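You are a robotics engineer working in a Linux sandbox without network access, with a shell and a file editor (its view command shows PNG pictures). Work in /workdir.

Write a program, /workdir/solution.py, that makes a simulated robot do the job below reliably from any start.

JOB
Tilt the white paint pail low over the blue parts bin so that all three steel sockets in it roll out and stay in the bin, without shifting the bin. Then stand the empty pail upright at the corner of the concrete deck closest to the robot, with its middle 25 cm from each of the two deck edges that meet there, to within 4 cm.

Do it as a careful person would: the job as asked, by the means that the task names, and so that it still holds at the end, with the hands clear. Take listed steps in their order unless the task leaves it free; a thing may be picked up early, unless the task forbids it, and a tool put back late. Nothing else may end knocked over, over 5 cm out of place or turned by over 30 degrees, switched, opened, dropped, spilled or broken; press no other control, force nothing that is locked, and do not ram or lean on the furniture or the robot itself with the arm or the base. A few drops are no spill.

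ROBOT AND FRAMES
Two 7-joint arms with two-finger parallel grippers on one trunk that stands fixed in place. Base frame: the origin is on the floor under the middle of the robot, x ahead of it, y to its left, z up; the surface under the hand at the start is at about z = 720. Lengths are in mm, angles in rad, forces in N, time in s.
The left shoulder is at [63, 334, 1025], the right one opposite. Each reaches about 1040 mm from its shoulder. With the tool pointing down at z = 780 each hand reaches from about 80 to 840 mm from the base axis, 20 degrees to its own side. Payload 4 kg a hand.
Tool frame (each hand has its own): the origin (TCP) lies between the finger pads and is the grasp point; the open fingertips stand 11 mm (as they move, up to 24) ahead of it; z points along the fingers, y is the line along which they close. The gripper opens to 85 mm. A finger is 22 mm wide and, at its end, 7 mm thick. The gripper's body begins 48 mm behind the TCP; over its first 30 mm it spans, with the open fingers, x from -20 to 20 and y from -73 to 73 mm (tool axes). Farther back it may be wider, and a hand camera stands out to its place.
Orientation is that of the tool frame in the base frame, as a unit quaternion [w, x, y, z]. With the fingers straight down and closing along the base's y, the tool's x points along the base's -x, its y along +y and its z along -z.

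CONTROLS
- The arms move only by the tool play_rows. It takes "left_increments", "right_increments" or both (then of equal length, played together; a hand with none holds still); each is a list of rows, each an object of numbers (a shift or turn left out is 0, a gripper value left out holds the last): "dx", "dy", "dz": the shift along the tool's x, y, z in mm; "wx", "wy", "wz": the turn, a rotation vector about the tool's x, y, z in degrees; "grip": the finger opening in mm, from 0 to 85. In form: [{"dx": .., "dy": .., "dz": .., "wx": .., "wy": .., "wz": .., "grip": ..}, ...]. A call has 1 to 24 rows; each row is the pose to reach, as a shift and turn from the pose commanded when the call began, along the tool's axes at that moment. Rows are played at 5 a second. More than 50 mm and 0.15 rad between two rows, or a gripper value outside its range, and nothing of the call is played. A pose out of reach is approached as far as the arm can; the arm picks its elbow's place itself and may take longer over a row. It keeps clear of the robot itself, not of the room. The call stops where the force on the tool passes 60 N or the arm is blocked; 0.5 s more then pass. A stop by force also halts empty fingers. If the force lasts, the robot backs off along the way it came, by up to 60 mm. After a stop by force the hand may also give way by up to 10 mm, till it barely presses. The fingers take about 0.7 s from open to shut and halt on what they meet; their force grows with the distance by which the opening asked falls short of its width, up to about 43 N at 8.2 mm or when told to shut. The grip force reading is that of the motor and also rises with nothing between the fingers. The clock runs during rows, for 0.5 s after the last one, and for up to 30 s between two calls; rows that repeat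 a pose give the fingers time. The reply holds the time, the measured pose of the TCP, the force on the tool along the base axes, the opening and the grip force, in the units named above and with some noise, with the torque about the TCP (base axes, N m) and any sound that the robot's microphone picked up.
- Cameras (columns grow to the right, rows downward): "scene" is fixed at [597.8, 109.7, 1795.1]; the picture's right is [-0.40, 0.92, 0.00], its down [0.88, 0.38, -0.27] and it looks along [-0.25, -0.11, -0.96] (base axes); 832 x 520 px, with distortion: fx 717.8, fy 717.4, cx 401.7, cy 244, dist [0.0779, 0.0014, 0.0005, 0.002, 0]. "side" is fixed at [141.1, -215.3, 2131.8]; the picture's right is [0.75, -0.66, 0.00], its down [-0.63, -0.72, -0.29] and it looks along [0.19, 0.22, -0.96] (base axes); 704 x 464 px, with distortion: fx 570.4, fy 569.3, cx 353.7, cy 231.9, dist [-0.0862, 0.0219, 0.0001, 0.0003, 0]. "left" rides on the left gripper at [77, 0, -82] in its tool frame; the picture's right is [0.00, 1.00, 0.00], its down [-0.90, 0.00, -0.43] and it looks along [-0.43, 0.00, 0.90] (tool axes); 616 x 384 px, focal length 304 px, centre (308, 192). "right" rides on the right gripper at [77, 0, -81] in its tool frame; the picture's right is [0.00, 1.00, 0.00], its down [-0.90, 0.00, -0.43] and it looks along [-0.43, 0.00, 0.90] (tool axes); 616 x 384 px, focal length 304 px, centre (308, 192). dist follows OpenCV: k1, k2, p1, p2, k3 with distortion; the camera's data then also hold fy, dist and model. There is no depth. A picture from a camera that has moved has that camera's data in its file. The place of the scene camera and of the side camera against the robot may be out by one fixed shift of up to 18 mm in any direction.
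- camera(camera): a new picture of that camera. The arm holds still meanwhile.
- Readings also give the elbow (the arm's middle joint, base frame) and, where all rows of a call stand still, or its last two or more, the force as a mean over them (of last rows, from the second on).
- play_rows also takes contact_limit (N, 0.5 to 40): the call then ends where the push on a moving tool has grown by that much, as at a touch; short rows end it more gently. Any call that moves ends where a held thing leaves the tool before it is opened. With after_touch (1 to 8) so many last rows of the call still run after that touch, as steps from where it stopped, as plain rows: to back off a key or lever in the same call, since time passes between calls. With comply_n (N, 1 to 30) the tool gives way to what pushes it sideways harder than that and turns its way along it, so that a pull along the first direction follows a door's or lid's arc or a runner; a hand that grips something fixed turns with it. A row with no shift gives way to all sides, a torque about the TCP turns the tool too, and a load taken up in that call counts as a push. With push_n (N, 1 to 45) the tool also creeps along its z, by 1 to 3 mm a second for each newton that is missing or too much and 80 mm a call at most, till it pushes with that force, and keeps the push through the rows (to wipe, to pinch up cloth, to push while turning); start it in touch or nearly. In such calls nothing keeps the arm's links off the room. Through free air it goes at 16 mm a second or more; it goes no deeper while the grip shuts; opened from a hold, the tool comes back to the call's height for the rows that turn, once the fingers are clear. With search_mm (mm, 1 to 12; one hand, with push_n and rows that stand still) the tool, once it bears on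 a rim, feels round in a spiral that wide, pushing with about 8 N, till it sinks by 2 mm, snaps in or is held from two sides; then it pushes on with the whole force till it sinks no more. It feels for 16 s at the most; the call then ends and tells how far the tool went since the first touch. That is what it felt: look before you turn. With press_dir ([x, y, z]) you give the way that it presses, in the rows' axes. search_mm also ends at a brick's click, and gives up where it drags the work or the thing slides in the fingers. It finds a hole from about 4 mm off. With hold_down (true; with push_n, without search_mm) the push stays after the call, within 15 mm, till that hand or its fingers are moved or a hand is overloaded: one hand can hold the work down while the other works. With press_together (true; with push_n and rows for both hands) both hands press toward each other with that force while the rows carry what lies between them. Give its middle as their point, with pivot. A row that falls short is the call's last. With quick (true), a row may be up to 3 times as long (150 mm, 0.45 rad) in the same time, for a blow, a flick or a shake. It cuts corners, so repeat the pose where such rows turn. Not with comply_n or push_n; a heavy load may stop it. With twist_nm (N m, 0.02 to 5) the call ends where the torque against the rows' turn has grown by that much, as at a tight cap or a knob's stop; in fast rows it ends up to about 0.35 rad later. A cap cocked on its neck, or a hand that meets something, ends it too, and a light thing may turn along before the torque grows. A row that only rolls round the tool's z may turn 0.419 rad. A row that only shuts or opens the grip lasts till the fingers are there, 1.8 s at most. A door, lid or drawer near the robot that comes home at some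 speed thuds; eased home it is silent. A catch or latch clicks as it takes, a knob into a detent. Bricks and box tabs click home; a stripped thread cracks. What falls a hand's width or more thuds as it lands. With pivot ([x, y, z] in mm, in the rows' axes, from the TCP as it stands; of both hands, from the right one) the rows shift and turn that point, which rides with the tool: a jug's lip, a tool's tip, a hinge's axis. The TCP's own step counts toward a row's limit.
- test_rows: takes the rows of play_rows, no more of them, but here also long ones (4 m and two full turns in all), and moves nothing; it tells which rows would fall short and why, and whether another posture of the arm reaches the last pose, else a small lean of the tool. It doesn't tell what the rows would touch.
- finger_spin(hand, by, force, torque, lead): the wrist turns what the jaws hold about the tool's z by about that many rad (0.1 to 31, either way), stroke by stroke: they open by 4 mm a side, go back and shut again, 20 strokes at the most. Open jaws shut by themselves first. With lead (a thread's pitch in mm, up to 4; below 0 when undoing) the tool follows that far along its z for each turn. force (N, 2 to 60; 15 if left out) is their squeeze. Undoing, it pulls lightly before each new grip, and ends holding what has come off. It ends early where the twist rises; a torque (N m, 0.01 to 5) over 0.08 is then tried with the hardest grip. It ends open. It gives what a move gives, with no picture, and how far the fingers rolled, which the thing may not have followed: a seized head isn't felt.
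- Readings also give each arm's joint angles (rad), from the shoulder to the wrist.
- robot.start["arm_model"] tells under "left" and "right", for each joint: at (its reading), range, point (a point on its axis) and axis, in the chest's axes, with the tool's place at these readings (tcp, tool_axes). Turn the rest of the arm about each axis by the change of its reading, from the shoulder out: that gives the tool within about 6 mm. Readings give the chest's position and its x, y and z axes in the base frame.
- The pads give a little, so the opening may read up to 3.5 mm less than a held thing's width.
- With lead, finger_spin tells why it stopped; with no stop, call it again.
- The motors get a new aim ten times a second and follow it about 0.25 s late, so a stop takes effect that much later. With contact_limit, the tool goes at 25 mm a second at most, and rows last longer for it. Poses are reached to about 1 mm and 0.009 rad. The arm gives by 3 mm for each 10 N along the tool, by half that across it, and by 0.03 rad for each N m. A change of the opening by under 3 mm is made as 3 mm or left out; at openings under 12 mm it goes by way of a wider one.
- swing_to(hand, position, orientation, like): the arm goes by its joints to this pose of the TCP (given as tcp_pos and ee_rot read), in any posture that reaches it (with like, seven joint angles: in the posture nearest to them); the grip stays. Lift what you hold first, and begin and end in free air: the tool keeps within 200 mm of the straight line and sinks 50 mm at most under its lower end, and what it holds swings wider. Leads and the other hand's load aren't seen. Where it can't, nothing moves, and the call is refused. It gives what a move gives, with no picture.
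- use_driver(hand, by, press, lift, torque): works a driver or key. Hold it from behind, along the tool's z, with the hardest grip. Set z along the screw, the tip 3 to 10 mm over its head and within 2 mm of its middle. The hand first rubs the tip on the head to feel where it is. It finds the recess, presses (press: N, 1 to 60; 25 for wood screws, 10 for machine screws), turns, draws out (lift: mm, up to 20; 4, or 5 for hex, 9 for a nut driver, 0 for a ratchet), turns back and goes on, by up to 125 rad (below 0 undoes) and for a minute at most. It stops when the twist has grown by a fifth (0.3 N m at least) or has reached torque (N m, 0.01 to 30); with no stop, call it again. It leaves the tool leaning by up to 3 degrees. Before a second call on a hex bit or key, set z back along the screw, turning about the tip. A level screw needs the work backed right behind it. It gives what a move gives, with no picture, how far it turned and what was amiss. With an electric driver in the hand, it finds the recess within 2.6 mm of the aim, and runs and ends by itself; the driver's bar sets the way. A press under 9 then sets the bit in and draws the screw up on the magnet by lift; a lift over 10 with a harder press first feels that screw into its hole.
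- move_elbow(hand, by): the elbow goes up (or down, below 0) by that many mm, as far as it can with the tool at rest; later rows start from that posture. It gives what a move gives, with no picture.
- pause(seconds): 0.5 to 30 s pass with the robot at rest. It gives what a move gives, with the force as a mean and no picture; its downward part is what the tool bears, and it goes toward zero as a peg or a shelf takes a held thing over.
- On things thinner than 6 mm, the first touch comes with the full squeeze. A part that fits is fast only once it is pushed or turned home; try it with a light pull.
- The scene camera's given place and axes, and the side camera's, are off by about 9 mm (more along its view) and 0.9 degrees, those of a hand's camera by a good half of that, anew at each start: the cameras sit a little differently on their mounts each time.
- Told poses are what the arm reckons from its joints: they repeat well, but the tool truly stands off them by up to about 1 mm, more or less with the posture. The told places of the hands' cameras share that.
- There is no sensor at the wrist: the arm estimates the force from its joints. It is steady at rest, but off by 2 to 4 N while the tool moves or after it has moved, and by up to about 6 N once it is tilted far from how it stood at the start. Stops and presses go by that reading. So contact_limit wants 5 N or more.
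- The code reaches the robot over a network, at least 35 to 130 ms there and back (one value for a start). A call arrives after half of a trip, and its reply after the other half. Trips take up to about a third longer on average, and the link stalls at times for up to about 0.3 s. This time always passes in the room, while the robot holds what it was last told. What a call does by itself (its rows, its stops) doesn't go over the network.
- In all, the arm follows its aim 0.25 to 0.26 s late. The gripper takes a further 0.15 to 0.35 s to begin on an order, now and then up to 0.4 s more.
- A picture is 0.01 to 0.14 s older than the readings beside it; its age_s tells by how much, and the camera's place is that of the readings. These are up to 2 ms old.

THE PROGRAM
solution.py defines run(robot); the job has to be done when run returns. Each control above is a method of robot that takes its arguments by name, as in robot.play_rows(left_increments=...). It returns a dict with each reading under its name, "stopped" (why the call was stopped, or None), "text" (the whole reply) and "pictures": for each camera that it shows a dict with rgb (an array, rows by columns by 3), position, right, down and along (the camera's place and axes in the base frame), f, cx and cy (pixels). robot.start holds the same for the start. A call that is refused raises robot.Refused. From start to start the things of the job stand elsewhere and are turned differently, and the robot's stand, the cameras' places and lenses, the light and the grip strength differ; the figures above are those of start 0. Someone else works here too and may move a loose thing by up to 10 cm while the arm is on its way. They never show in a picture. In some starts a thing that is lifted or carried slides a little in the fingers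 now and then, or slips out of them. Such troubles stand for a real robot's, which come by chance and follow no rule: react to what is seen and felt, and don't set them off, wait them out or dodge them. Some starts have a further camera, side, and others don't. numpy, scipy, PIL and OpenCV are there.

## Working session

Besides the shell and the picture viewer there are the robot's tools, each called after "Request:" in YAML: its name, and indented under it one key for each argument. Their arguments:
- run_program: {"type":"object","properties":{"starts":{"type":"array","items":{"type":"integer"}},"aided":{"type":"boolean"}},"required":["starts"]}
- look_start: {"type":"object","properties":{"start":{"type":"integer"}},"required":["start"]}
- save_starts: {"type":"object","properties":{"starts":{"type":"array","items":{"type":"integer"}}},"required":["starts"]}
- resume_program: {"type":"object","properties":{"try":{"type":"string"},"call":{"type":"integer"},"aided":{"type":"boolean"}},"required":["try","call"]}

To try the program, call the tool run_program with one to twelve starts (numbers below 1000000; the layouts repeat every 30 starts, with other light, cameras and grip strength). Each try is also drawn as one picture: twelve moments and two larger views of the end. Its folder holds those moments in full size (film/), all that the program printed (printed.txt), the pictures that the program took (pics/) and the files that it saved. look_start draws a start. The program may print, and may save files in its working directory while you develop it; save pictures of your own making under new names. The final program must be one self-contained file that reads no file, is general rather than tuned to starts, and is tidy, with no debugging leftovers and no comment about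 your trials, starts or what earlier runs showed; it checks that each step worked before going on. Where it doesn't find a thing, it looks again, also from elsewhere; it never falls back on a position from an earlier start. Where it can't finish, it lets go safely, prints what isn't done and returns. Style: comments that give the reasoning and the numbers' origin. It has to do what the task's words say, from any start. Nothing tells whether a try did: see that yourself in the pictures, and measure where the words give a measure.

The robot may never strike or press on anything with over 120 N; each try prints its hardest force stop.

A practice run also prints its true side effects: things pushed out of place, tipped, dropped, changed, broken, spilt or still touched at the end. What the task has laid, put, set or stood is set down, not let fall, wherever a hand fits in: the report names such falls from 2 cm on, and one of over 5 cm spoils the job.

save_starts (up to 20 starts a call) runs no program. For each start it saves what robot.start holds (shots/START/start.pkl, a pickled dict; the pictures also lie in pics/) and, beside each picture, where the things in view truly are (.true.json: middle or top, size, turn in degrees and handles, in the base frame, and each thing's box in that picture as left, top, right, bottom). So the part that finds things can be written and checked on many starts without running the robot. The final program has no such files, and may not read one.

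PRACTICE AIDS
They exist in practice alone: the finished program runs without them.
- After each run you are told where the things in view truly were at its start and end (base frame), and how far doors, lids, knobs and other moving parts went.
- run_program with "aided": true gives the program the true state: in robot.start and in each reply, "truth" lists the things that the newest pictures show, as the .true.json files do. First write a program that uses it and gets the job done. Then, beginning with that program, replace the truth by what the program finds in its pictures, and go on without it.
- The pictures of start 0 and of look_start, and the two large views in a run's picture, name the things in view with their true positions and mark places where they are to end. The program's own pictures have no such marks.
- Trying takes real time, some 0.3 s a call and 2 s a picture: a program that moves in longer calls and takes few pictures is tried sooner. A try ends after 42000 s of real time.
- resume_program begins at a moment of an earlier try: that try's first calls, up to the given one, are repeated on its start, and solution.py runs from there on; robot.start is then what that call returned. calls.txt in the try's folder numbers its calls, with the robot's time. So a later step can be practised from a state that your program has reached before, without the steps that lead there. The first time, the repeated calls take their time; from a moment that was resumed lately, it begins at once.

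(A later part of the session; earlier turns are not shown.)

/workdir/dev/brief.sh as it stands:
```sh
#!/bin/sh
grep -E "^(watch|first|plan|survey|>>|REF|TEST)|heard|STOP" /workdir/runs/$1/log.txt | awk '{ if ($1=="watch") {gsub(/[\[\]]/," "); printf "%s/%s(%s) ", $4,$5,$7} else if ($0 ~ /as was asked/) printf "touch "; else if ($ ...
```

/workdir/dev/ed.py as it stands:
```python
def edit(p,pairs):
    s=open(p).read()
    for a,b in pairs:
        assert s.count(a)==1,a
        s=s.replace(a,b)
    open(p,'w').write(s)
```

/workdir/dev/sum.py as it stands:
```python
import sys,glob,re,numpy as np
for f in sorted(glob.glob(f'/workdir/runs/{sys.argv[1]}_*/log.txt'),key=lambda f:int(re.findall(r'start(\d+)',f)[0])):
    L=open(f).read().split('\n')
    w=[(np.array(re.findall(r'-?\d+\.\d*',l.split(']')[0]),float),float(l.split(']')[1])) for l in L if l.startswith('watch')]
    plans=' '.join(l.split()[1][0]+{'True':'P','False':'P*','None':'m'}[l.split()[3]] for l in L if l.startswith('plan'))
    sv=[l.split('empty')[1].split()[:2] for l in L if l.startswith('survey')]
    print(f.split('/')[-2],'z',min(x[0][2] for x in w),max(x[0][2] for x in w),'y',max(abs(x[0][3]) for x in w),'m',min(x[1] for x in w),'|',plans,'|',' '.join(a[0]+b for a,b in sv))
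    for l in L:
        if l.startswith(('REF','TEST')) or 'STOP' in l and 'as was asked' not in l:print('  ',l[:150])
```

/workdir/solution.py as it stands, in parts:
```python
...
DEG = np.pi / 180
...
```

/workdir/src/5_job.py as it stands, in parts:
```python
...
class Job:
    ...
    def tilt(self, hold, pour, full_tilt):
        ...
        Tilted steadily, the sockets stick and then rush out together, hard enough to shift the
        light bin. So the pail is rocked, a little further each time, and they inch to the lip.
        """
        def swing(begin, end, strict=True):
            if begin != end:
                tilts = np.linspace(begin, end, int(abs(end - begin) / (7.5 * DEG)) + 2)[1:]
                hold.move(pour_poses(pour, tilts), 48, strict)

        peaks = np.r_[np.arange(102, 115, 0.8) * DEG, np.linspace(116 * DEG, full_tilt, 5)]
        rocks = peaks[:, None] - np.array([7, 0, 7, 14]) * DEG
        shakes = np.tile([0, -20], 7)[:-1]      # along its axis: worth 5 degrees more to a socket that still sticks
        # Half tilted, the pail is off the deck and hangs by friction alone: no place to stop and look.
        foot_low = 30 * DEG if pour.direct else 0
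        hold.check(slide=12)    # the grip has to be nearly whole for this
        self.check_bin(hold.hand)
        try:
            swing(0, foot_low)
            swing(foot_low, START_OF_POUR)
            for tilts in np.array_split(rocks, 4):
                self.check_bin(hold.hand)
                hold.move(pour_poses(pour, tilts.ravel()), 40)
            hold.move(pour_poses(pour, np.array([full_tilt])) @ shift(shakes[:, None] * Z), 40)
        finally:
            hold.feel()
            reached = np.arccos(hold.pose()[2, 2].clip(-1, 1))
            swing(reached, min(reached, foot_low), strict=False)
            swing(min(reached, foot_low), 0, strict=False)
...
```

Request:
run_program:
  starts: [1000,1001,1002,1003,1004,1005,1006,1007,1008,1009,1010,1011]

```text
start 1000: the program ran to its end; ended at 203 s after 127 calls; force stops 0; side effects: none; picture: runs/024_start1000/film.png
truly, at the start (base frame, mm): paint pail middle [430.0, -80.0, 815.0], turned -90.0 degrees; parts bin middle [658.0, 171.0, 782.0], turned 149.0 degrees; 14 mm socket middle [430.0, -110.0, 740.0], turned -90.0 degrees; 17 mm socket middle [405.0, -80.0, 740.0], turned -90.0 degrees; 19 mm socket middle [455.0, -80.0, 740.0], turned -90.0 degrees; deck end top [410.0, -230.0, 720.0], turned -90.0 degrees; pail handle middle [474.0, -30.0, 907.0], turned to -0.0 degrees (shut 0.0, open 160.0)
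truly, at the end (base frame, mm): paint pail middle [455.0, -236.0, 815.0], turned -28.0 degrees; parts bin middle [656.0, 172.0, 782.0], turned 150.0 degrees; 14 mm socket middle [584.0, 151.0, 734.0], turned -171.0 degrees; 17 mm socket middle [631.0, 175.0, 737.0], turned -157.0 degrees; 19 mm socket middle [675.0, 218.0, 738.0], turned 25.0 degrees; deck end top [410.0, -230.0, 720.0], turned -90.0 degrees
truly, parts that move: pail handle turns from 0 (shut) to 160 (open) degrees: -0 at the start, -0 to 0.1 on the way, -0 at the end; degreaser bottle trigger turns from 0 (shut) to 20 (open) degrees: -0 at the start, -0 to -0 on the way, -0 at the end
Trouble: the pail slid in the fingers
Done.

start 1001: the program ran to its end; ended at 195 s after 136 calls; force stops 0; side effects: none; picture: runs/024_start1001/film.png
truly, at the start (base frame, mm): paint pail middle [430.0, -30.0, 815.0], turned -90.0 degrees; parts bin middle [404.0, 450.0, 782.0], turned 126.0 degrees; 14 mm socket middle [430.0, -60.0, 740.0], turned -90.0 degrees; 17 mm socket middle [405.0, -30.0, 740.0], turned -90.0 degrees; 19 mm socket middle [455.0, -30.0, 740.0], turned -90.0 degrees; deck end top [410.0, -180.0, 720.0], turned -90.0 degrees; pail handle middle [474.0, 20.0, 907.0], turned to -0.0 degrees (shut 0.0, open 160.0)
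truly, at the end (base frame, mm): paint pail middle [457.0, -203.0, 815.0], turned -60.0 degrees; parts bin middle [403.0, 451.0, 782.0], turned 127.0 degrees; 14 mm socket middle [411.0, 521.0, 734.0], turned -135.0 degrees; 17 mm socket middle [364.0, 491.0, 737.0], turned -54.0 degrees; 19 mm socket middle [398.0, 447.0, 738.0], turned 145.0 degrees
truly, parts that move: pail handle turns from 0 (shut) to 160 (open) degrees: -0 at the start, -0 to 0.1 on the way, -0 at the end; degreaser bottle trigger turns from 0 (shut) to 20 (open) degrees: -0 at the start, -0 to -0 on the way, -0 at the end
Done.

start 1002: the program ran to its end; ended at 221 s after 147 calls; force stops 0; side effects: none; picture: runs/024_start1002/film.png
truly, at the start (base frame, mm): paint pail middle [430.0, -80.0, 815.0], turned -90.0 degrees; parts bin middle [416.0, 437.0, 782.0], turned 178.0 degrees; 14 mm socket middle [430.0, -110.0, 740.0], turned -90.0 degrees; 17 mm socket middle [405.0, -80.0, 740.0], turned -90.0 degrees; 19 mm socket middle [455.0, -80.0, 740.0], turned -90.0 degrees; deck end top [410.0, -230.0, 720.0], turned -90.0 degrees; pail handle middle [474.0, -30.0, 907.0], turned to -0.0 degrees (shut 0.0, open 160.0)
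truly, at the end (base frame, mm): paint pail middle [455.0, -255.0, 815.0], turned -82.0 degrees; parts bin middle [416.0, 438.0, 782.0], turned 178.0 degrees; 14 mm socket middle [460.0, 529.0, 734.0], turned -150.0 degrees; 17 mm socket middle [431.0, 507.0, 737.0], turned -111.0 degrees; 19 mm socket middle [399.0, 462.0, 738.0], turned -122.0 degrees
truly, parts that move: pail handle turns from 0 (shut) to 160 (open) degrees: -0 at the start, -0 to 0.1 on the way, -0 at the end; degreaser bottle trigger turns from 0 (shut) to 20 (open) degrees: -0 at the start, -0 to -0 on the way, -0 at the end
Done.

start 1003: the program ran to its end; ended at 218 s after 151 calls; force stops 0; side effects: none; picture: runs/024_start1003/film.png
truly, at the start (base frame, mm): paint pail middle [430.0, -130.0, 815.0], turned -90.0 degrees; parts bin middle [495.0, 369.0, 782.0], turned -38.0 degrees; 14 mm socket middle [430.0, -160.0, 740.0], turned -90.0 degrees; 17 mm socket middle [405.0, -130.0, 740.0], turned -90.0 degrees; 19 mm socket middle [455.0, -130.0, 740.0], turned -90.0 degrees; deck end top [410.0, -280.0, 720.0], turned -90.0 degrees; pail handle middle [474.0, -80.0, 907.0], turned to -0.0 degrees (shut 0.0, open 160.0)
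truly, at the end (base frame, mm): paint pail middle [456.0, -299.0, 815.0], turned -127.0 degrees; parts bin middle [495.0, 369.0, 782.0], turned -38.0 degrees; 14 mm socket middle [487.0, 455.0, 735.0], turned -37.0 degrees; 17 mm socket middle [482.0, 358.0, 740.0], turned 102.0 degrees; 19 mm socket middle [417.0, 356.0, 738.0], turned 132.0 degrees; deck end top [410.0, -280.0, 720.0], turned -90.0 degrees
truly, parts that move: pail handle turns from 0 (shut) to 160 (open) degrees: -0 at the start, -0 to -0 on the way, -0 at the end; degreaser bottle trigger turns from 0 (shut) to 20 (open) degrees: -0 at the start, -0 to -0 on the way, -0 at the end
Done.

start 1004: the program ran to its end; ended at 214 s after 137 calls; force stops 0; side effects: none; picture: runs/024_start1004/film.png
truly, at the start (base frame, mm): paint pail middle [480.0, -80.0, 815.0], turned -90.0 degrees; parts bin middle [379.0, 326.0, 782.0], turned 75.0 degrees; 14 mm socket middle [480.0, -110.0, 740.0], turned -90.0 degrees; 17 mm socket middle [455.0, -80.0, 740.0], turned -90.0 degrees; 19 mm socket middle [505.0, -80.0, 740.0], turned -90.0 degrees; deck end top [460.0, -230.0, 720.0], turned -90.0 degrees; pail handle middle [524.0, -30.0, 907.0], turned to -0.0 degrees (shut 0.0, open 160.0)
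truly, at the end (base frame, mm): paint pail middle [504.0, -249.0, 815.0], turned -89.0 degrees; parts bin middle [379.0, 327.0, 782.0], turned 75.0 degrees; 14 mm socket middle [276.0, 300.0, 734.0], turned -130.0 degrees; 17 mm socket middle [384.0, 355.0, 736.0], turned -70.0 degrees; 19 mm socket middle [383.0, 383.0, 740.0], turned 140.0 degrees; deck end top [460.0, -230.0, 720.0], turned -90.0 degrees
truly, parts that move: pail handle turns from 0 (shut) to 160 (open) degrees: -0 at the start, -0 to -0 on the way, -0 at the end; degreaser bottle trigger turns from 0 (shut) to 20 (open) degrees: -0 at the start, -0 to -0 on the way, -0 at the end
Done.

start 1005: the program ran to its end; ended at 244 s after 155 calls; force stops 0; side effects: none; picture: runs/024_start1005/film.png
truly, at the start (base frame, mm): paint pail middle [430.0, -80.0, 815.0], turned -90.0 degrees; parts bin middle [399.0, 383.0, 782.0], turned 129.0 degrees; 14 mm socket middle [430.0, -110.0, 740.0], turned -90.0 degrees; 17 mm socket middle [405.0, -80.0, 740.0], turned -90.0 degrees; 19 mm socket middle [455.0, -80.0, 740.0], turned -90.0 degrees; deck end top [410.0, -230.0, 720.0], turned -90.0 degrees; pail handle middle [474.0, -30.0, 907.0], turned to -0.0 degrees (shut 0.0, open 160.0)
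truly, at the end (base frame, mm): paint pail middle [455.0, -248.0, 815.0], turned -82.0 degrees; parts bin middle [398.0, 384.0, 782.0], turned 129.0 degrees; 14 mm socket middle [433.0, 484.0, 734.0], turned 131.0 degrees; 17 mm socket middle [415.0, 460.0, 736.0], turned 49.0 degrees; 19 mm socket middle [348.0, 393.0, 738.0], turned 86.0 degrees
truly, parts that move: pail handle turns from 0 (shut) to 160 (open) degrees: -0 at the start, -0 to 0.1 on the way, -0 at the end; degreaser bottle trigger turns from 0 (shut) to 20 (open) degrees: -0 at the start, -0 to -0 on the way, -0 at the end
Done.

start 1006: the program ran to its end; ended at 209 s after 137 calls; force stops 0; side effects: none; picture: runs/024_start1006/film.png
truly, at the start (base frame, mm): paint pail middle [480.0, -80.0, 815.0], turned -90.0 degrees; parts bin middle [560.0, 335.0, 782.0], turned -172.0 degrees; 14 mm socket middle [480.0, -110.0, 740.0], turned -90.0 degrees; 17 mm socket middle [455.0, -80.0, 740.0], turned -90.0 degrees; 19 mm socket middle [505.0, -80.0, 740.0], turned -90.0 degrees; deck end top [460.0, -230.0, 720.0], turned -90.0 degrees; pail handle middle [524.0, -30.0, 907.0], turned to -0.0 degrees (shut 0.0, open 160.0)
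truly, at the end (base frame, mm): paint pail middle [505.0, -250.0, 815.0], turned -93.0 degrees; parts bin middle [560.0, 335.0, 782.0], turned -172.0 degrees; 14 mm socket middle [572.0, 433.0, 740.0], turned 165.0 degrees; 17 mm socket middle [606.0, 355.0, 737.0], turned 133.0 degrees; 19 mm socket middle [525.0, 424.0, 738.0], turned -69.0 degrees; deck end top [460.0, -230.0, 720.0], turned -90.0 degrees
truly, parts that move: pail handle turns from 0 (shut) to 160 (open) degrees: -0 at the start, -0 to 0.1 on the way, -0 at the end; degreaser bottle trigger turns from 0 (shut) to 20 (open) degrees: -0 at the start, -0 to -0 on the way, -0 at the end
Done.

start 1007: the program ran to its end; ended at 205 s after 127 calls; force stops 0; side effects: none; picture: runs/024_start1007/film.png
truly, at the start (base frame, mm): paint pail middle [480.0, -130.0, 815.0], turned -90.0 degrees; parts bin middle [566.0, 122.0, 782.0], turned -137.0 degrees; 14 mm socket middle [480.0, -160.0, 740.0], turned -90.0 degrees; 17 mm socket middle [455.0, -130.0, 740.0], turned -90.0 degrees; 19 mm socket middle [505.0, -130.0, 740.0], turned -90.0 degrees; deck end top [460.0, -280.0, 720.0], turned -90.0 degrees; pail handle middle [524.0, -80.0, 907.0], turned to -0.0 degrees (shut 0.0, open 160.0)
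truly, at the end (base frame, mm): paint pail middle [509.0, -303.0, 815.0], turned -105.0 degrees; parts bin middle [568.0, 124.0, 782.0], turned -137.0 degrees; 14 mm socket middle [527.0, 199.0, 735.0], turned -26.0 degrees; 17 mm socket middle [554.0, 217.0, 736.0], turned 22.0 degrees; 19 mm socket middle [605.0, 164.0, 740.0], turned 13.0 degrees; deck end top [460.0, -280.0, 720.0], turned -90.0 degrees
truly, parts that move: pail handle turns from 0 (shut) to 160 (open) degrees: -0 at the start, -0 to 0.1 on the way, -0 at the end; degreaser bottle trigger turns from 0 (shut) to 20 (open) degrees: -0 at the start, -0 to -0 on the way, -0 at the end
Done.

start 1008: the program ran to its end; ended at 225 s after 150 calls; force stops 0; side effects: none; picture: runs/024_start1008/film.png
truly, at the start (base frame, mm): paint pail middle [480.0, -30.0, 815.0], turned -90.0 degrees; parts bin middle [375.0, 336.0, 782.0], turned 8.0 degrees; 14 mm socket middle [480.0, -60.0, 740.0], turned -90.0 degrees; 17 mm socket middle [455.0, -30.0, 740.0], turned -90.0 degrees; 19 mm socket middle [505.0, -30.0, 740.0], turned -90.0 degrees; deck end top [460.0, -180.0, 720.0], turned -90.0 degrees; pail handle middle [524.0, 20.0, 907.0], turned to -0.0 degrees (shut 0.0, open 160.0)
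truly, at the end (base frame, mm): paint pail middle [510.0, -207.0, 815.0], turned -97.0 degrees; parts bin middle [375.0, 336.0, 782.0], turned 8.0 degrees; 14 mm socket middle [417.0, 397.0, 734.0], turned -108.0 degrees; 17 mm socket middle [345.0, 370.0, 737.0], turned 4.0 degrees; 19 mm socket middle [334.0, 294.0, 737.0], turned -144.0 degrees; deck end top [460.0, -180.0, 720.0], turned -90.0 degrees
truly, parts that move: pail handle turns from 0 (shut) to 160 (open) degrees: -0 at the start, -0 to 0.1 on the way, -0 at the end; degreaser bottle trigger turns from 0 (shut) to 20 (open) degrees: -0 at the start, -0 to -0 on the way, -0 at the end
Trouble: the fingers met something on their way down
Done.

start 1009: the program ran to its end; ended at 256 s after 142 calls; force stops 0; side effects: none; picture: runs/024_start1009/film.png
truly, at the start (base frame, mm): paint pail middle [430.0, -130.0, 815.0], turned -90.0 degrees; parts bin middle [427.0, 91.0, 782.0], turned 92.0 degrees; 14 mm socket middle [430.0, -160.0, 740.0], turned -90.0 degrees; 17 mm socket middle [405.0, -130.0, 740.0], turned -90.0 degrees; 19 mm socket middle [455.0, -130.0, 740.0], turned -90.0 degrees; deck end top [410.0, -280.0, 720.0], turned -90.0 degrees; pail handle middle [474.0, -80.0, 907.0], turned to -0.0 degrees (shut 0.0, open 160.0)
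truly, at the end (base frame, mm): paint pail middle [458.0, -292.0, 815.0], turned -1.0 degrees; parts bin middle [427.0, 93.0, 783.0], turned 92.0 degrees; 14 mm socket middle [526.0, 138.0, 734.0], turned -180.0 degrees; 17 mm socket middle [342.0, 121.0, 740.0], turned -58.0 degrees; 19 mm socket middle [362.0, 140.0, 738.0], turned 63.0 degrees; deck end top [410.0, -280.0, 720.0], turned -90.0 degrees
truly, parts that move: pail handle turns from 0 (shut) to 160 (open) degrees: -0 at the start, -0 to 0.1 on the way, -0 at the end; degreaser bottle trigger turns from 0 (shut) to 20 (open) degrees: -0 at the start, -0 to -0 on the way, -0 at the end
Trouble: the pail slid in the fingers
Done.

start 1010: the program ran to its end; ended at 195 s after 121 calls; force stops 0; side effects: none; picture: runs/024_start1010/film.png
truly, at the start (base frame, mm): paint pail middle [430.0, -30.0, 815.0], turned -90.0 degrees; parts bin middle [391.0, 311.0, 782.0], turned -86.0 degrees; 14 mm socket middle [430.0, -60.0, 740.0], turned -90.0 degrees; 17 mm socket middle [405.0, -30.0, 740.0], turned -90.0 degrees; 19 mm socket middle [455.0, -30.0, 740.0], turned -90.0 degrees; deck end top [410.0, -180.0, 720.0], turned -90.0 degrees; pail handle middle [474.0, 20.0, 907.0], turned to -0.0 degrees (shut 0.0, open 160.0)
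truly, at the end (base frame, mm): paint pail middle [450.0, -194.0, 815.0], turned -73.0 degrees; parts bin middle [390.0, 316.0, 782.0], turned -86.0 degrees; 14 mm socket middle [294.0, 360.0, 734.0], turned -57.0 degrees; 17 mm socket middle [432.0, 365.0, 740.0], turned 134.0 degrees; 19 mm socket middle [318.0, 318.0, 738.0], turned -123.0 degrees; deck end top [410.0, -180.0, 720.0], turned -90.0 degrees
truly, parts that move: pail handle turns from 0 (shut) to 160 (open) degrees: -0 at the start, -0 to -0 on the way, -0 at the end; degreaser bottle trigger turns from 0 (shut) to 20 (open) degrees: -0 at the start, -0 to -0 on the way, -0 at the end
Done.

start 1011: the program ran to its end; ended at 280 s after 162 calls; force stops 0; side effects: none; picture: runs/024_start1011/film.png
truly, at the start (base frame, mm): paint pail middle [480.0, -80.0, 815.0], turned -90.0 degrees; parts bin middle [346.0, 229.0, 782.0], turned 16.0 degrees; 14 mm socket middle [480.0, -110.0, 740.0], turned -90.0 degrees; 17 mm socket middle [455.0, -80.0, 740.0], turned -90.0 degrees; 19 mm socket middle [505.0, -80.0, 740.0], turned -90.0 degrees; deck end top [460.0, -230.0, 720.0], turned -90.0 degrees; pail handle middle [524.0, -30.0, 907.0], turned to -0.0 degrees (shut 0.0, open 160.0)
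truly, at the end (base frame, mm): paint pail middle [504.0, -243.0, 815.0], turned -107.0 degrees; parts bin middle [346.0, 229.0, 782.0], turned 16.0 degrees; 14 mm socket middle [307.0, 178.0, 734.0], turned 89.0 degrees; 17 mm socket middle [292.0, 238.0, 737.0], turned 55.0 degrees; 19 mm socket middle [327.0, 324.0, 738.0], turned -76.0 degrees; deck end top [460.0, -230.0, 720.0], turned -90.0 degrees
truly, parts that move: pail handle turns from 0 (shut) to 160 (open) degrees: -0 at the start, -0 to 0.1 on the way, -0 at the end; degreaser bottle trigger turns from 0 (shut) to 20 (open) degrees: -0 at the start, -0 to -0 on the way, -0 at the end
Done.
```

```bash
cd /workdir; python3 dev/sum.py 024
```

```text
024_start1000 z -10.0 57.8 y 2.6 m 0.52 | rP* rm | F0 T3 T3
024_start1001 z -0.2 3.0 y 1.1 m 0.83 | lP lm | F0 T3 T3
024_start1002 z -14.2 8.0 y 1.3 m 0.77 | lP rm | F0 T3 T3
024_start1003 z -2.5 2.8 y 0.8 m 0.8 | lP lm | F0 T3 T3
024_start1004 z -2.0 2.2 y 0.6 m 0.79 | lP rm | F0 T3 T3
024_start1005 z -1.2 1.5 y 0.8 m 0.81 | lP rm | F0 T3 T3
024_start1006 z -0.2 5.0 y 0.8 m 0.78 | lP rm | F0 T4 T3
024_start1007 z -18.5 6.8 y 1.5 m 0.72 | lP rm | F0 T3 T3
024_start1008 z 0.2 4.0 y 1.5 m 0.83 | lP rm | F0 T3 T3 T3
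024_start1009 z -3.0 60.2 y 1.5 m 0.79 | lP rm rm | F0 T3 T4 T3
024_start1010 z -5.2 2.0 y 1.1 m 0.8 | lP rm | F0 T3 T3
024_start1011 z -2.0 2.0 y 0.9 m 0.81 | lP rm rm | F0 T3 T3 T3
```

```bash
cd /workdir; dev/brief.sh 024_start1008 | tail -9 | cut -c1-200; grep -B5 -A1 "fingers met" runs/024_start1008/log.txt | cut -c1-110;  dev/brief.sh 024_start1010 | head -4;  dev/brief.sh 024_start1000 | sed -n '3,8p'
```

```text
survey [409. 114.] [40. 10.] empty True 3 bin [374. 334.] 98 corner [ 253. -451.] -0.5
touch 
>> Trouble: the fingers met something on their way down
survey [431.  22.] [44. 10.] empty True 3 bin [374. 334.] 98 corner [ 253. -451.] -0.5
first [ 8.2  5.1 -1.4  0.  -0.6] 0.95
plan right 4.55 None
0.2/0.(0.95) 1./0.(0.96) 0.8/0.(0.95) 1.2/-0.2(0.95) touch 
survey [ 512. -208.] [40. 10.] empty True 3 bin [375. 333.] 98 corner [ 253. -451.] -0.5
>> Done.
  swin r 140.9 [ 350.   65. 1085.] w 50.5 0.2 Fz 1.1 
  play r 142.0 [351.  65. 965.] w 50.5 0.0 Fz 1.2 
 pic51 right 142.0
  play r 143.0 [353.  54. 940.] w 50.5 0.1 Fz -0.9 
  play r 144.6 [353.  55. 930.] w 50.5 0.1 Fz 1.6 STOP stopped in row 4 (right hand): the force on the tool ch
>> Trouble: the fingers met something on their way down
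  play r 146.2 [ 353.   55. 1015.] w 50.5 0.1 Fz 0.1 
survey [427. -24.] [44. 10.] empty False 0 bin [384. 316.] 4 corner [ 205. -447.] 0.1
first [-0.6 -4.9  4.9  0.  -0.5] 0.95
plan left 1.94 True
-3.8/-0.4(0.9) -5.2/-0.2(0.87) -3.5/-0.4(0.9) -4.2/-0.6(0.9) -4./-0.8(0.94) -4.5/-0.8(0.94) -3.2/-0.8(0.8) <thud, thud, thud > -3.8/-0.9(0.94) -3.8/-0.9(0.94) -4./-0.9(0.92) -5./-1.1(0.94) -4.5/-1.1(0.93) -4.5/-1.1(0.93) touch 
plan right 1.65 False
-0.5/-0.2(0.94) 2.8/-0.2(0.93) 4.2/-0.8(0.93) 14.8/-2.6(0.92) 15.8/-2.1(0.88) <thud, thud, thud > 1.5/-2.4(0.91) -3.3/-2.6(0.93) -2.8/-2.6(0.93) -10./-1.9(0.94) -9./-2.1(0.92) -9.8/-2.1(0.91) touch 
survey [593. -48.] [116.  10.] empty True 3 bin [651. 172.] -120 corner [ 202. -491.] 0.0
first [ 1.5 -2.4 -3.   0.  -0.2] 0.93
plan right 4.46 None
2./-0.4(0.92) 23.8/0.(0.95) 57.8/-0.2(0.95) 54.2/-1.3(0.52) touch 
```

```bash
cd /workdir; PYTHONPATH=dev python3 - <<'E'
from ed import edit
edit('src/5_job.py',[("np.arange(102, 115, 0.8) * DEG, np.linspace(116 * DEG, full_tilt, 5)","np.arange(97, 114, 0.7) * DEG, np.linspace(115 * DEG, full_tilt, 5)"),("np.array_split(rocks, 4)","np.array_split(rocks, 5)")])
E
cat > dev/one.py <<'E'

_step = Job.step
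def step(self):
    return bool(self.pours) or _step(self)
Job.step = step
E
cat src/[1-9]_*.py dev/one.py dev/spy.py > solution.py; python3 -c "import numpy as np;print(len(np.arange(97,114,.7)))"
```

```text
25
```

Request:
run_program:
  starts: [1010,97,1007,79,1000,92,74,1009]
  aided: true

```text
start 1010: the program ran to its end; ended at 134 s after 78 calls; force stops 0; side effects: none; picture: runs/025_start1010/film.png
truly, at the start (base frame, mm): paint pail middle [430.0, -30.0, 815.0], turned -90.0 degrees; parts bin middle [391.0, 311.0, 782.0], turned -86.0 degrees; 14 mm socket middle [430.0, -60.0, 740.0], turned -90.0 degrees; 17 mm socket middle [405.0, -30.0, 740.0], turned -90.0 degrees; 19 mm socket middle [455.0, -30.0, 740.0], turned -90.0 degrees; deck end top [410.0, -180.0, 720.0], turned -90.0 degrees; pail handle middle [474.0, 20.0, 907.0], turned to -0.0 degrees (shut 0.0, open 160.0)
truly, at the end (base frame, mm): paint pail middle [449.0, 143.0, 815.0], turned -83.0 degrees; parts bin middle [391.0, 313.0, 782.0], turned -86.0 degrees; 14 mm socket middle [309.0, 364.0, 735.0], turned -87.0 degrees; 17 mm socket middle [393.0, 370.0, 740.0], turned -58.0 degrees; 19 mm socket middle [401.0, 346.0, 740.0], turned 127.0 degrees; deck end top [410.0, -180.0, 720.0], turned -90.0 degrees
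truly, parts that move: pail handle turns from 0 (shut) to 160 (open) degrees: -0 at the start, -0 to 0.1 on the way, -0 at the end; degreaser bottle trigger turns from 0 (shut) to 20 (open) degrees: -0 at the start, -0 to -0 on the way, -0 at the end
Not done: only 0 sockets show in the bin; the pail has not been seen empty; the pail does not stand at the corner.

start 97: the program ran to its end; ended at 149 s after 88 calls; force stops 0; side effects: none; picture: runs/025_start97/film.png
truly, at the start (base frame, mm): paint pail middle [430.0, -80.0, 815.0], turned -90.0 degrees; parts bin middle [341.0, 361.0, 782.0], turned -105.0 degrees; 14 mm socket middle [430.0, -110.0, 740.0], turned -90.0 degrees; 17 mm socket middle [405.0, -80.0, 740.0], turned -90.0 degrees; 19 mm socket middle [455.0, -80.0, 740.0], turned -90.0 degrees; deck end top [410.0, -230.0, 720.0], turned -90.0 degrees; pail handle middle [474.0, -30.0, 907.0], turned to -0.0 degrees (shut 0.0, open 160.0)
truly, at the end (base frame, mm): paint pail middle [396.0, 155.0, 815.0], turned -88.0 degrees; parts bin middle [341.0, 363.0, 782.0], turned -105.0 degrees; 14 mm socket middle [296.0, 426.0, 735.0], turned -37.0 degrees; 17 mm socket middle [330.0, 391.0, 737.0], turned -6.0 degrees; 19 mm socket middle [393.0, 402.0, 738.0], turned -5.0 degrees; deck end top [410.0, -230.0, 720.0], turned -90.0 degrees
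truly, parts that move: pail handle turns from 0 (shut) to 160 (open) degrees: -0 at the start, -0 to 0.1 on the way, -0 at the end; degreaser bottle trigger turns from 0 (shut) to 20 (open) degrees: -0 at the start, -0 to -0 on the way, -0 at the end
Not done: only 0 sockets show in the bin; the pail has not been seen empty; the pail does not stand at the corner.

start 1007: the program ran to its end; ended at 145 s after 83 calls; force stops 0; side effects: none; picture: runs/025_start1007/film.png
truly, at the start (base frame, mm): paint pail middle [480.0, -130.0, 815.0], turned -90.0 degrees; parts bin middle [566.0, 122.0, 782.0], turned -137.0 degrees; 14 mm socket middle [480.0, -160.0, 740.0], turned -90.0 degrees; 17 mm socket middle [455.0, -130.0, 740.0], turned -90.0 degrees; 19 mm socket middle [505.0, -130.0, 740.0], turned -90.0 degrees; deck end top [460.0, -280.0, 720.0], turned -90.0 degrees; pail handle middle [524.0, -80.0, 907.0], turned to -0.0 degrees (shut 0.0, open 160.0)
truly, at the end (base frame, mm): paint pail middle [509.0, -75.0, 815.0], turned -95.0 degrees; parts bin middle [567.0, 123.0, 782.0], turned -137.0 degrees; 14 mm socket middle [525.0, 205.0, 735.0], turned 61.0 degrees; 17 mm socket middle [569.0, 177.0, 737.0], turned -17.0 degrees; 19 mm socket middle [607.0, 160.0, 740.0], turned 105.0 degrees; deck end top [460.0, -280.0, 720.0], turned -90.0 degrees
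truly, parts that move: pail handle turns from 0 (shut) to 160 (open) degrees: -0 at the start, -0 to 0.1 on the way, -0 at the end
Not done: only 0 sockets show in the bin; the pail has not been seen empty; the pail does not stand at the corner.

start 79: the program ran to its end; ended at 150 s after 77 calls; force stops 0; side effects: none; picture: runs/025_start79/film.png
truly, at the start (base frame, mm): paint pail middle [430.0, -130.0, 815.0], turned -90.0 degrees; parts bin middle [427.0, 91.0, 782.0], turned 92.0 degrees; 14 mm socket middle [430.0, -160.0, 740.0], turned -90.0 degrees; 17 mm socket middle [405.0, -130.0, 740.0], turned -90.0 degrees; 19 mm socket middle [455.0, -130.0, 740.0], turned -90.0 degrees; deck end top [410.0, -280.0, 720.0], turned -90.0 degrees; pail handle middle [474.0, -80.0, 907.0], turned to -0.0 degrees (shut 0.0, open 160.0)
truly, at the end (base frame, mm): paint pail middle [431.0, -82.0, 815.0], turned 2.0 degrees; parts bin middle [427.0, 93.0, 782.0], turned 92.0 degrees; 14 mm socket middle [336.0, 38.0, 734.0], turned -132.0 degrees; 17 mm socket middle [350.0, 141.0, 736.0], turned 166.0 degrees; 19 mm socket middle [524.0, 60.0, 738.0], turned 175.0 degrees; deck end top [410.0, -280.0, 720.0], turned -90.0 degrees
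truly, parts that move: pail handle turns from 0 (shut) to 160 (open) degrees: -0 at the start, -0 to 0.1 on the way, -0 at the end
Not done: only 0 sockets show in the bin; the pail has not been seen empty; the pail does not stand at the corner.

start 1000: the program ran to its end; ended at 195 s after 117 calls; force stops 0; side effects: none; picture: runs/025_start1000/film.png
truly, at the start (base frame, mm): paint pail middle [430.0, -80.0, 815.0], turned -90.0 degrees; parts bin middle [658.0, 171.0, 782.0], turned 149.0 degrees; 14 mm socket middle [430.0, -110.0, 740.0], turned -90.0 degrees; 17 mm socket middle [405.0, -80.0, 740.0], turned -90.0 degrees; 19 mm socket middle [455.0, -80.0, 740.0], turned -90.0 degrees; deck end top [410.0, -230.0, 720.0], turned -90.0 degrees; pail handle middle [474.0, -30.0, 907.0], turned to -0.0 degrees (shut 0.0, open 160.0)
truly, at the end (base frame, mm): paint pail middle [597.0, -58.0, 815.0], turned 75.0 degrees; parts bin middle [657.0, 172.0, 783.0], turned 149.0 degrees; 14 mm socket middle [598.0, 134.0, 735.0], turned -162.0 degrees; 17 mm socket middle [600.0, 100.0, 736.0], turned 15.0 degrees; 19 mm socket middle [609.0, 199.0, 740.0], turned 102.0 degrees; deck end top [410.0, -230.0, 720.0], turned -90.0 degrees
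truly, parts that move: pail handle turns from 0 (shut) to 160 (open) degrees: -0 at the start, -0 to 0.1 on the way, -0 at the end; degreaser bottle trigger turns from 0 (shut) to 20 (open) degrees: -0 at the start, -0 to -0 on the way, -0 at the end
Trouble: the pail slid in the fingers
Not done: only 0 sockets show in the bin; the pail has not been seen empty; the pail does not stand at the corner.

start 92: the program ran to its end; ended at 146 s after 89 calls; force stops 0; side effects: none; picture: runs/025_start92/film.png
truly, at the start (base frame, mm): paint pail middle [430.0, -80.0, 815.0], turned -90.0 degrees; parts bin middle [688.0, 204.0, 782.0], turned -56.0 degrees; 14 mm socket middle [430.0, -110.0, 740.0], turned -90.0 degrees; 17 mm socket middle [405.0, -80.0, 740.0], turned -90.0 degrees; 19 mm socket middle [455.0, -80.0, 740.0], turned -90.0 degrees; deck end top [410.0, -230.0, 720.0], turned -90.0 degrees; pail handle middle [474.0, -30.0, 907.0], turned to -0.0 degrees (shut 0.0, open 160.0)
truly, at the end (base frame, mm): paint pail middle [568.0, -34.0, 815.0], turned -133.0 degrees; parts bin middle [688.0, 204.0, 782.0], turned -56.0 degrees; 14 mm socket middle [637.0, 233.0, 735.0], turned 130.0 degrees; 17 mm socket middle [643.0, 205.0, 737.0], turned 107.0 degrees; 19 mm socket middle [773.0, 252.0, 738.0], turned -148.0 degrees; deck end top [410.0, -230.0, 720.0], turned -90.0 degrees
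truly, parts that move: pail handle turns from 0 (shut) to 160 (open) degrees: -0 at the start, -0 to 0.1 on the way, -0 at the end; degreaser bottle trigger turns from 0 (shut) to 20 (open) degrees: -0 at the start, -0 to -0 on the way, -0 at the end
Not done: only 0 sockets show in the bin; the pail has not been seen empty; the pail does not stand at the corner.

start 74: the program ran to its end; ended at 148 s after 91 calls; force stops 0; side effects: none; picture: runs/025_start74/film.png
truly, at the start (base frame, mm): paint pail middle [480.0, -80.0, 815.0], turned -90.0 degrees; parts bin middle [379.0, 326.0, 782.0], turned 75.0 degrees; 14 mm socket middle [480.0, -110.0, 740.0], turned -90.0 degrees; 17 mm socket middle [455.0, -80.0, 740.0], turned -90.0 degrees; 19 mm socket middle [505.0, -80.0, 740.0], turned -90.0 degrees; deck end top [460.0, -230.0, 720.0], turned -90.0 degrees; pail handle middle [524.0, -30.0, 907.0], turned to -0.0 degrees (shut 0.0, open 160.0)
truly, at the end (base frame, mm): paint pail middle [442.0, 127.0, 815.0], turned -88.0 degrees; parts bin middle [379.0, 327.0, 782.0], turned 75.0 degrees; 14 mm socket middle [276.0, 301.0, 735.0], turned 38.0 degrees; 17 mm socket middle [322.0, 378.0, 740.0], turned 80.0 degrees; 19 mm socket middle [349.0, 385.0, 740.0], turned -49.0 degrees; deck end top [460.0, -230.0, 720.0], turned -90.0 degrees
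truly, parts that move: pail handle turns from 0 (shut) to 160 (open) degrees: -0 at the start, -0 to 0.1 on the way, -0 at the end; degreaser bottle trigger turns from 0 (shut) to 20 (open) degrees: -0 at the start, -0 to -0 on the way, -0 at the end
Not done: only 0 sockets show in the bin; the pail has not been seen empty; the pail does not stand at the corner.

start 1009: the program ran to its end; ended at 206 s after 109 calls; force stops 0; side effects: none; picture: runs/025_start1009/film.png
truly, at the start (base frame, mm): paint pail middle [430.0, -130.0, 815.0], turned -90.0 degrees; parts bin middle [427.0, 91.0, 782.0], turned 92.0 degrees; 14 mm socket middle [430.0, -160.0, 740.0], turned -90.0 degrees; 17 mm socket middle [405.0, -130.0, 740.0], turned -90.0 degrees; 19 mm socket middle [455.0, -130.0, 740.0], turned -90.0 degrees; deck end top [410.0, -280.0, 720.0], turned -90.0 degrees; pail handle middle [474.0, -80.0, 907.0], turned to -0.0 degrees (shut 0.0, open 160.0)
truly, at the end (base frame, mm): paint pail middle [438.0, -85.0, 815.0], turned 1.0 degrees; parts bin middle [427.0, 91.0, 783.0], turned 92.0 degrees; 14 mm socket middle [392.0, 93.0, 740.0], turned -180.0 degrees; 17 mm socket middle [414.0, 148.0, 740.0], turned -34.0 degrees; 19 mm socket middle [421.0, 119.0, 737.0], turned 17.0 degrees; deck end top [410.0, -280.0, 720.0], turned -90.0 degrees
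truly, parts that move: pail handle turns from 0 (shut) to 160 (open) degrees: -0 at the start, -0 to 0.1 on the way, -0 at the end
Trouble: the pail slid in the fingers
Not done: only 0 sockets show in the bin; the pail has not been seen empty; the pail does not stand at the corner.
```

```bash
cd /workdir; for s in 1010 97 1007 79 1000 92 74 1009; do echo "== $s"; awk '/parts b/{match($0,/parts b \[[^]]*\]/); b=substr($0,RSTART+8,RLENGTH-8); if(b!=l && seen){printf "%s ", b}; l=b} /^plan/{seen=1; printf "%s ",l} /^  play.*Fz/{if($0~/thud/){t=$0; sub(/.*heard: /,"",t); printf "<%s> ",t}} /^watch/{printf ". "}' runs/025_start$s/log.txt | cut -c1-260; echo; done
```

```text
== 1010
[391.0, 311.0, 782.0] . . . . . . . <thud > [391.0, 311.0, 783.0] . <thud > [391.0, 313.0, 783.0] . . <thud > [391.0, 313.0, 782.0] . . . . 

== 97
[341.0, 361.0, 782.0] . . . . . . . <thud > [341.0, 361.0, 783.0] . <thud > [341.0, 361.0, 782.0] . <thud > [341.0, 363.0, 782.0] . . . . . 

== 1007
[566.0, 122.0, 782.0] . . . . . . <thud > [566.0, 122.0, 783.0] . <thud > [567.0, 123.0, 782.0] . . . . . . 

== 79
[427.0, 91.0, 782.0] . . . . . . <thud > [427.0, 91.0, 783.0] . <thud > [427.0, 93.0, 782.0] . . . . . . 

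== 1000
[658.0, 171.0, 782.0] . . . . [658.0, 171.0, 782.0] . . . [658.0, 171.0, 783.0] . . . <thud, thud > [657.0, 172.0, 783.0] . . . . . 

== 92
[688.0, 204.0, 782.0] . . . . . . . . <thud, thud, thud > . . . . . . 

== 74
[379.0, 326.0, 782.0] . . . . . . . <thud > [379.0, 327.0, 783.0] . <thud > [379.0, 327.0, 782.0] . . <thud > . . . . 

== 1009
[427.0, 91.0, 782.0] . . . [427.0, 91.0, 782.0] . . . . . . <thud, thud, thud > [427.0, 91.0, 783.0] . . . . . . . 
```

```bash
cd /workdir && ls . src dev && wc src/* && cat src/1_*.py
```

```text
.:
dev
log.txt
mk.sh
pics
runs
shots
solution.py
src
start0

dev:
a.txt
b.txt
bin_items.pkl
brief.sh
common.py
drop.py
e1.py
e2.py
e3.py
e4.py
e5.py
ed.py
geo.py
lean.py
lib0.py
m.png
m2.png
m_left.png
m_right.png
m_scene.png
m_side.png
montage.py
one.py
plan0.py
runio.py
spy.py
src_018
sum.py
t_arm.py
t_b2.py
t_bail.py
t_bin3.py
t_bin4.py
t_c.py
t_c2.py
t_c3.py
t_c4.py
t_chain.py
t_ex.py
t_geom.py
t_h2.py
t_h3.py
t_hold.py
t_last.py
t_low.py
t_mv.py
t_ov.py
t_plan.py
t_plan2.py
t_pm.py
t_sb.py
t_sb2.py
t_see.py
t_sk.py
t_st.py
t_sw.py
t_vis.py

src:
1_base.py
2_see.py
3_arm.py
4_plan.py
5_job.py
  130   620  4118 src/1_base.py
  243  1759 13212 src/2_see.py
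  213  1278 11144 src/3_arm.py
  188  1477 10794 src/4_plan.py
  315  1777 15425 src/5_job.py
 1089  6911 54693 total
"""Pour the sockets from the paint pail into the parts bin, then stand the pail at the deck's corner.

The pail is wider than the gripper, so it is pinched by its wall, on the side away from the bail.
It is carried upright just over the deck and only tilted beside the bin, about its lip. The work
goes in rounds: look at everything, plan one pick-and-place, do it while watching the pail in the
hand, let go. Whatever slips or is moved meanwhile is simply seen in the next round.

Lengths are in mm and angles in rad. Poses are 4 x 4 matrices, and most functions take stacks of
them. The pail's frame lies in the middle of its mouth, z out of the mouth, x toward the bail. The
bin's frame lies in the middle of its foot, x toward its high back wall.
"""
import itertools
from types import SimpleNamespace as Record

import cv2
import numpy as np
from scipy.spatial.transform import Rotation

X, Y, Z = np.eye(3)
DEG = np.pi / 180

# Given with the job.
DECK = 720.0
SOCKETS = 3
INSET = 250.0           # of the pail's middle from both deck edges

# Sizes of the things, as measured in pictures.
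PAIL_H = 190.0
PAIL_R = 76.0           # of the wall at the mouth
PAIL_OUT = 81.0         # over the bead at the mouth
DARK_R, DARK_DEPTH = 73.5, 138.0    # old paint makes the inside black below this circle
BAIL_SPAN, BAIL_REACH = 88.0, 109.0  # the bail is half an ellipse ...
BAIL_PIVOT, BAIL_REST = 14.0, 10 * DEG  # ... hinged this far under the mouth, resting a bit over level
BIN_HALF = np.array([117.5, 75.0])
BIN_H, BIN_FRONT_H, BIN_WALL = 125.0, 65.0, 8.0


# ---------------------------------------------------------------------------------------- geometry

def vec(x, y, z):
    return np.stack(np.broadcast_arrays(x, y, z), -1).astype(float)


def heading(angle):
    return vec(np.cos(angle), np.sin(angle), 0)


def bearing(v):
    return np.arctan2(v[..., 1], v[..., 0])


def length(v):
    return np.linalg.norm(v, axis=-1)


def wrap(angle):
    return (angle + np.pi) % (2 * np.pi) - np.pi


def shift(by):
    by = np.asarray(by, float)
    pose = np.tile(np.eye(4), by.shape[:-1] + (1, 1))
    pose[..., :3, 3] = by
    return pose


def turn(axis, angle):
    cross = np.zeros((4, 4))
    cross[:3, :3] = np.cross(np.eye(3), axis)
    angle = np.asarray(angle, float)[..., None, None]
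    return np.eye(4) + np.sin(angle) * cross + (1 - np.cos(angle)) * (cross @ cross)


def placed(position, rotation):
    pose = shift(position)
    pose[..., :3, :3] = rotation.as_matrix()
    return pose


def place(pose):
    return pose[..., :3, 3]


def carried(pose, points):
    """The points (n x 3) of a frame, as seen from outside it."""
    return points @ np.swapaxes(pose[..., :3, :3], -1, -2) + pose[..., None, :3, 3]


def turn_between(a, b):
    """Rotation vector from pose a to pose b, in a's axes."""
    return Rotation.from_matrix(np.swapaxes(a[..., :3, :3], -1, -2) @ b[..., :3, :3]).as_rotvec()


def ring(radius, z, count):
    return radius * heading(np.arange(count) * 2 * np.pi / count) + z * Z


def grid(*axes):
    return np.array(list(itertools.product(*axes)), float)


def deck_pose(x, y, yaw=0.0):
    return shift(vec(x, y, DECK)) @ turn(Z, yaw)


def standing(x, y, yaw=0.0):
    """Pose of the pail upright on the deck."""
    return shift(PAIL_H * Z) @ deck_pose(x, y, yaw)


def bail_points(raised, count=13):
    along = np.linspace(-np.pi / 2, np.pi / 2, count)
    flat = vec(BAIL_REACH * np.cos(along), BAIL_SPAN * np.sin(along), 0)
    return carried(shift(-BAIL_PIVOT * Z) @ turn(Y, -np.asarray(raised)), flat)


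def climb(score, start, steps, halvings=3):
    """Pattern search for the highest score; score takes a stack of parameter rows."""
    best, steps = np.array(start, float), np.array(steps, float)
    moves = grid(*[(0, -1, 1) if step else (0,) for step in steps])
    for _ in range(60):
        scores = score(best + moves * steps)
        k = np.argmax(scores)
        best = best + moves[k] * steps
        if k == 0:
            if halvings == 0:
                break
            steps, halvings = steps / 2, halvings - 1
    return best, scores[k]
```

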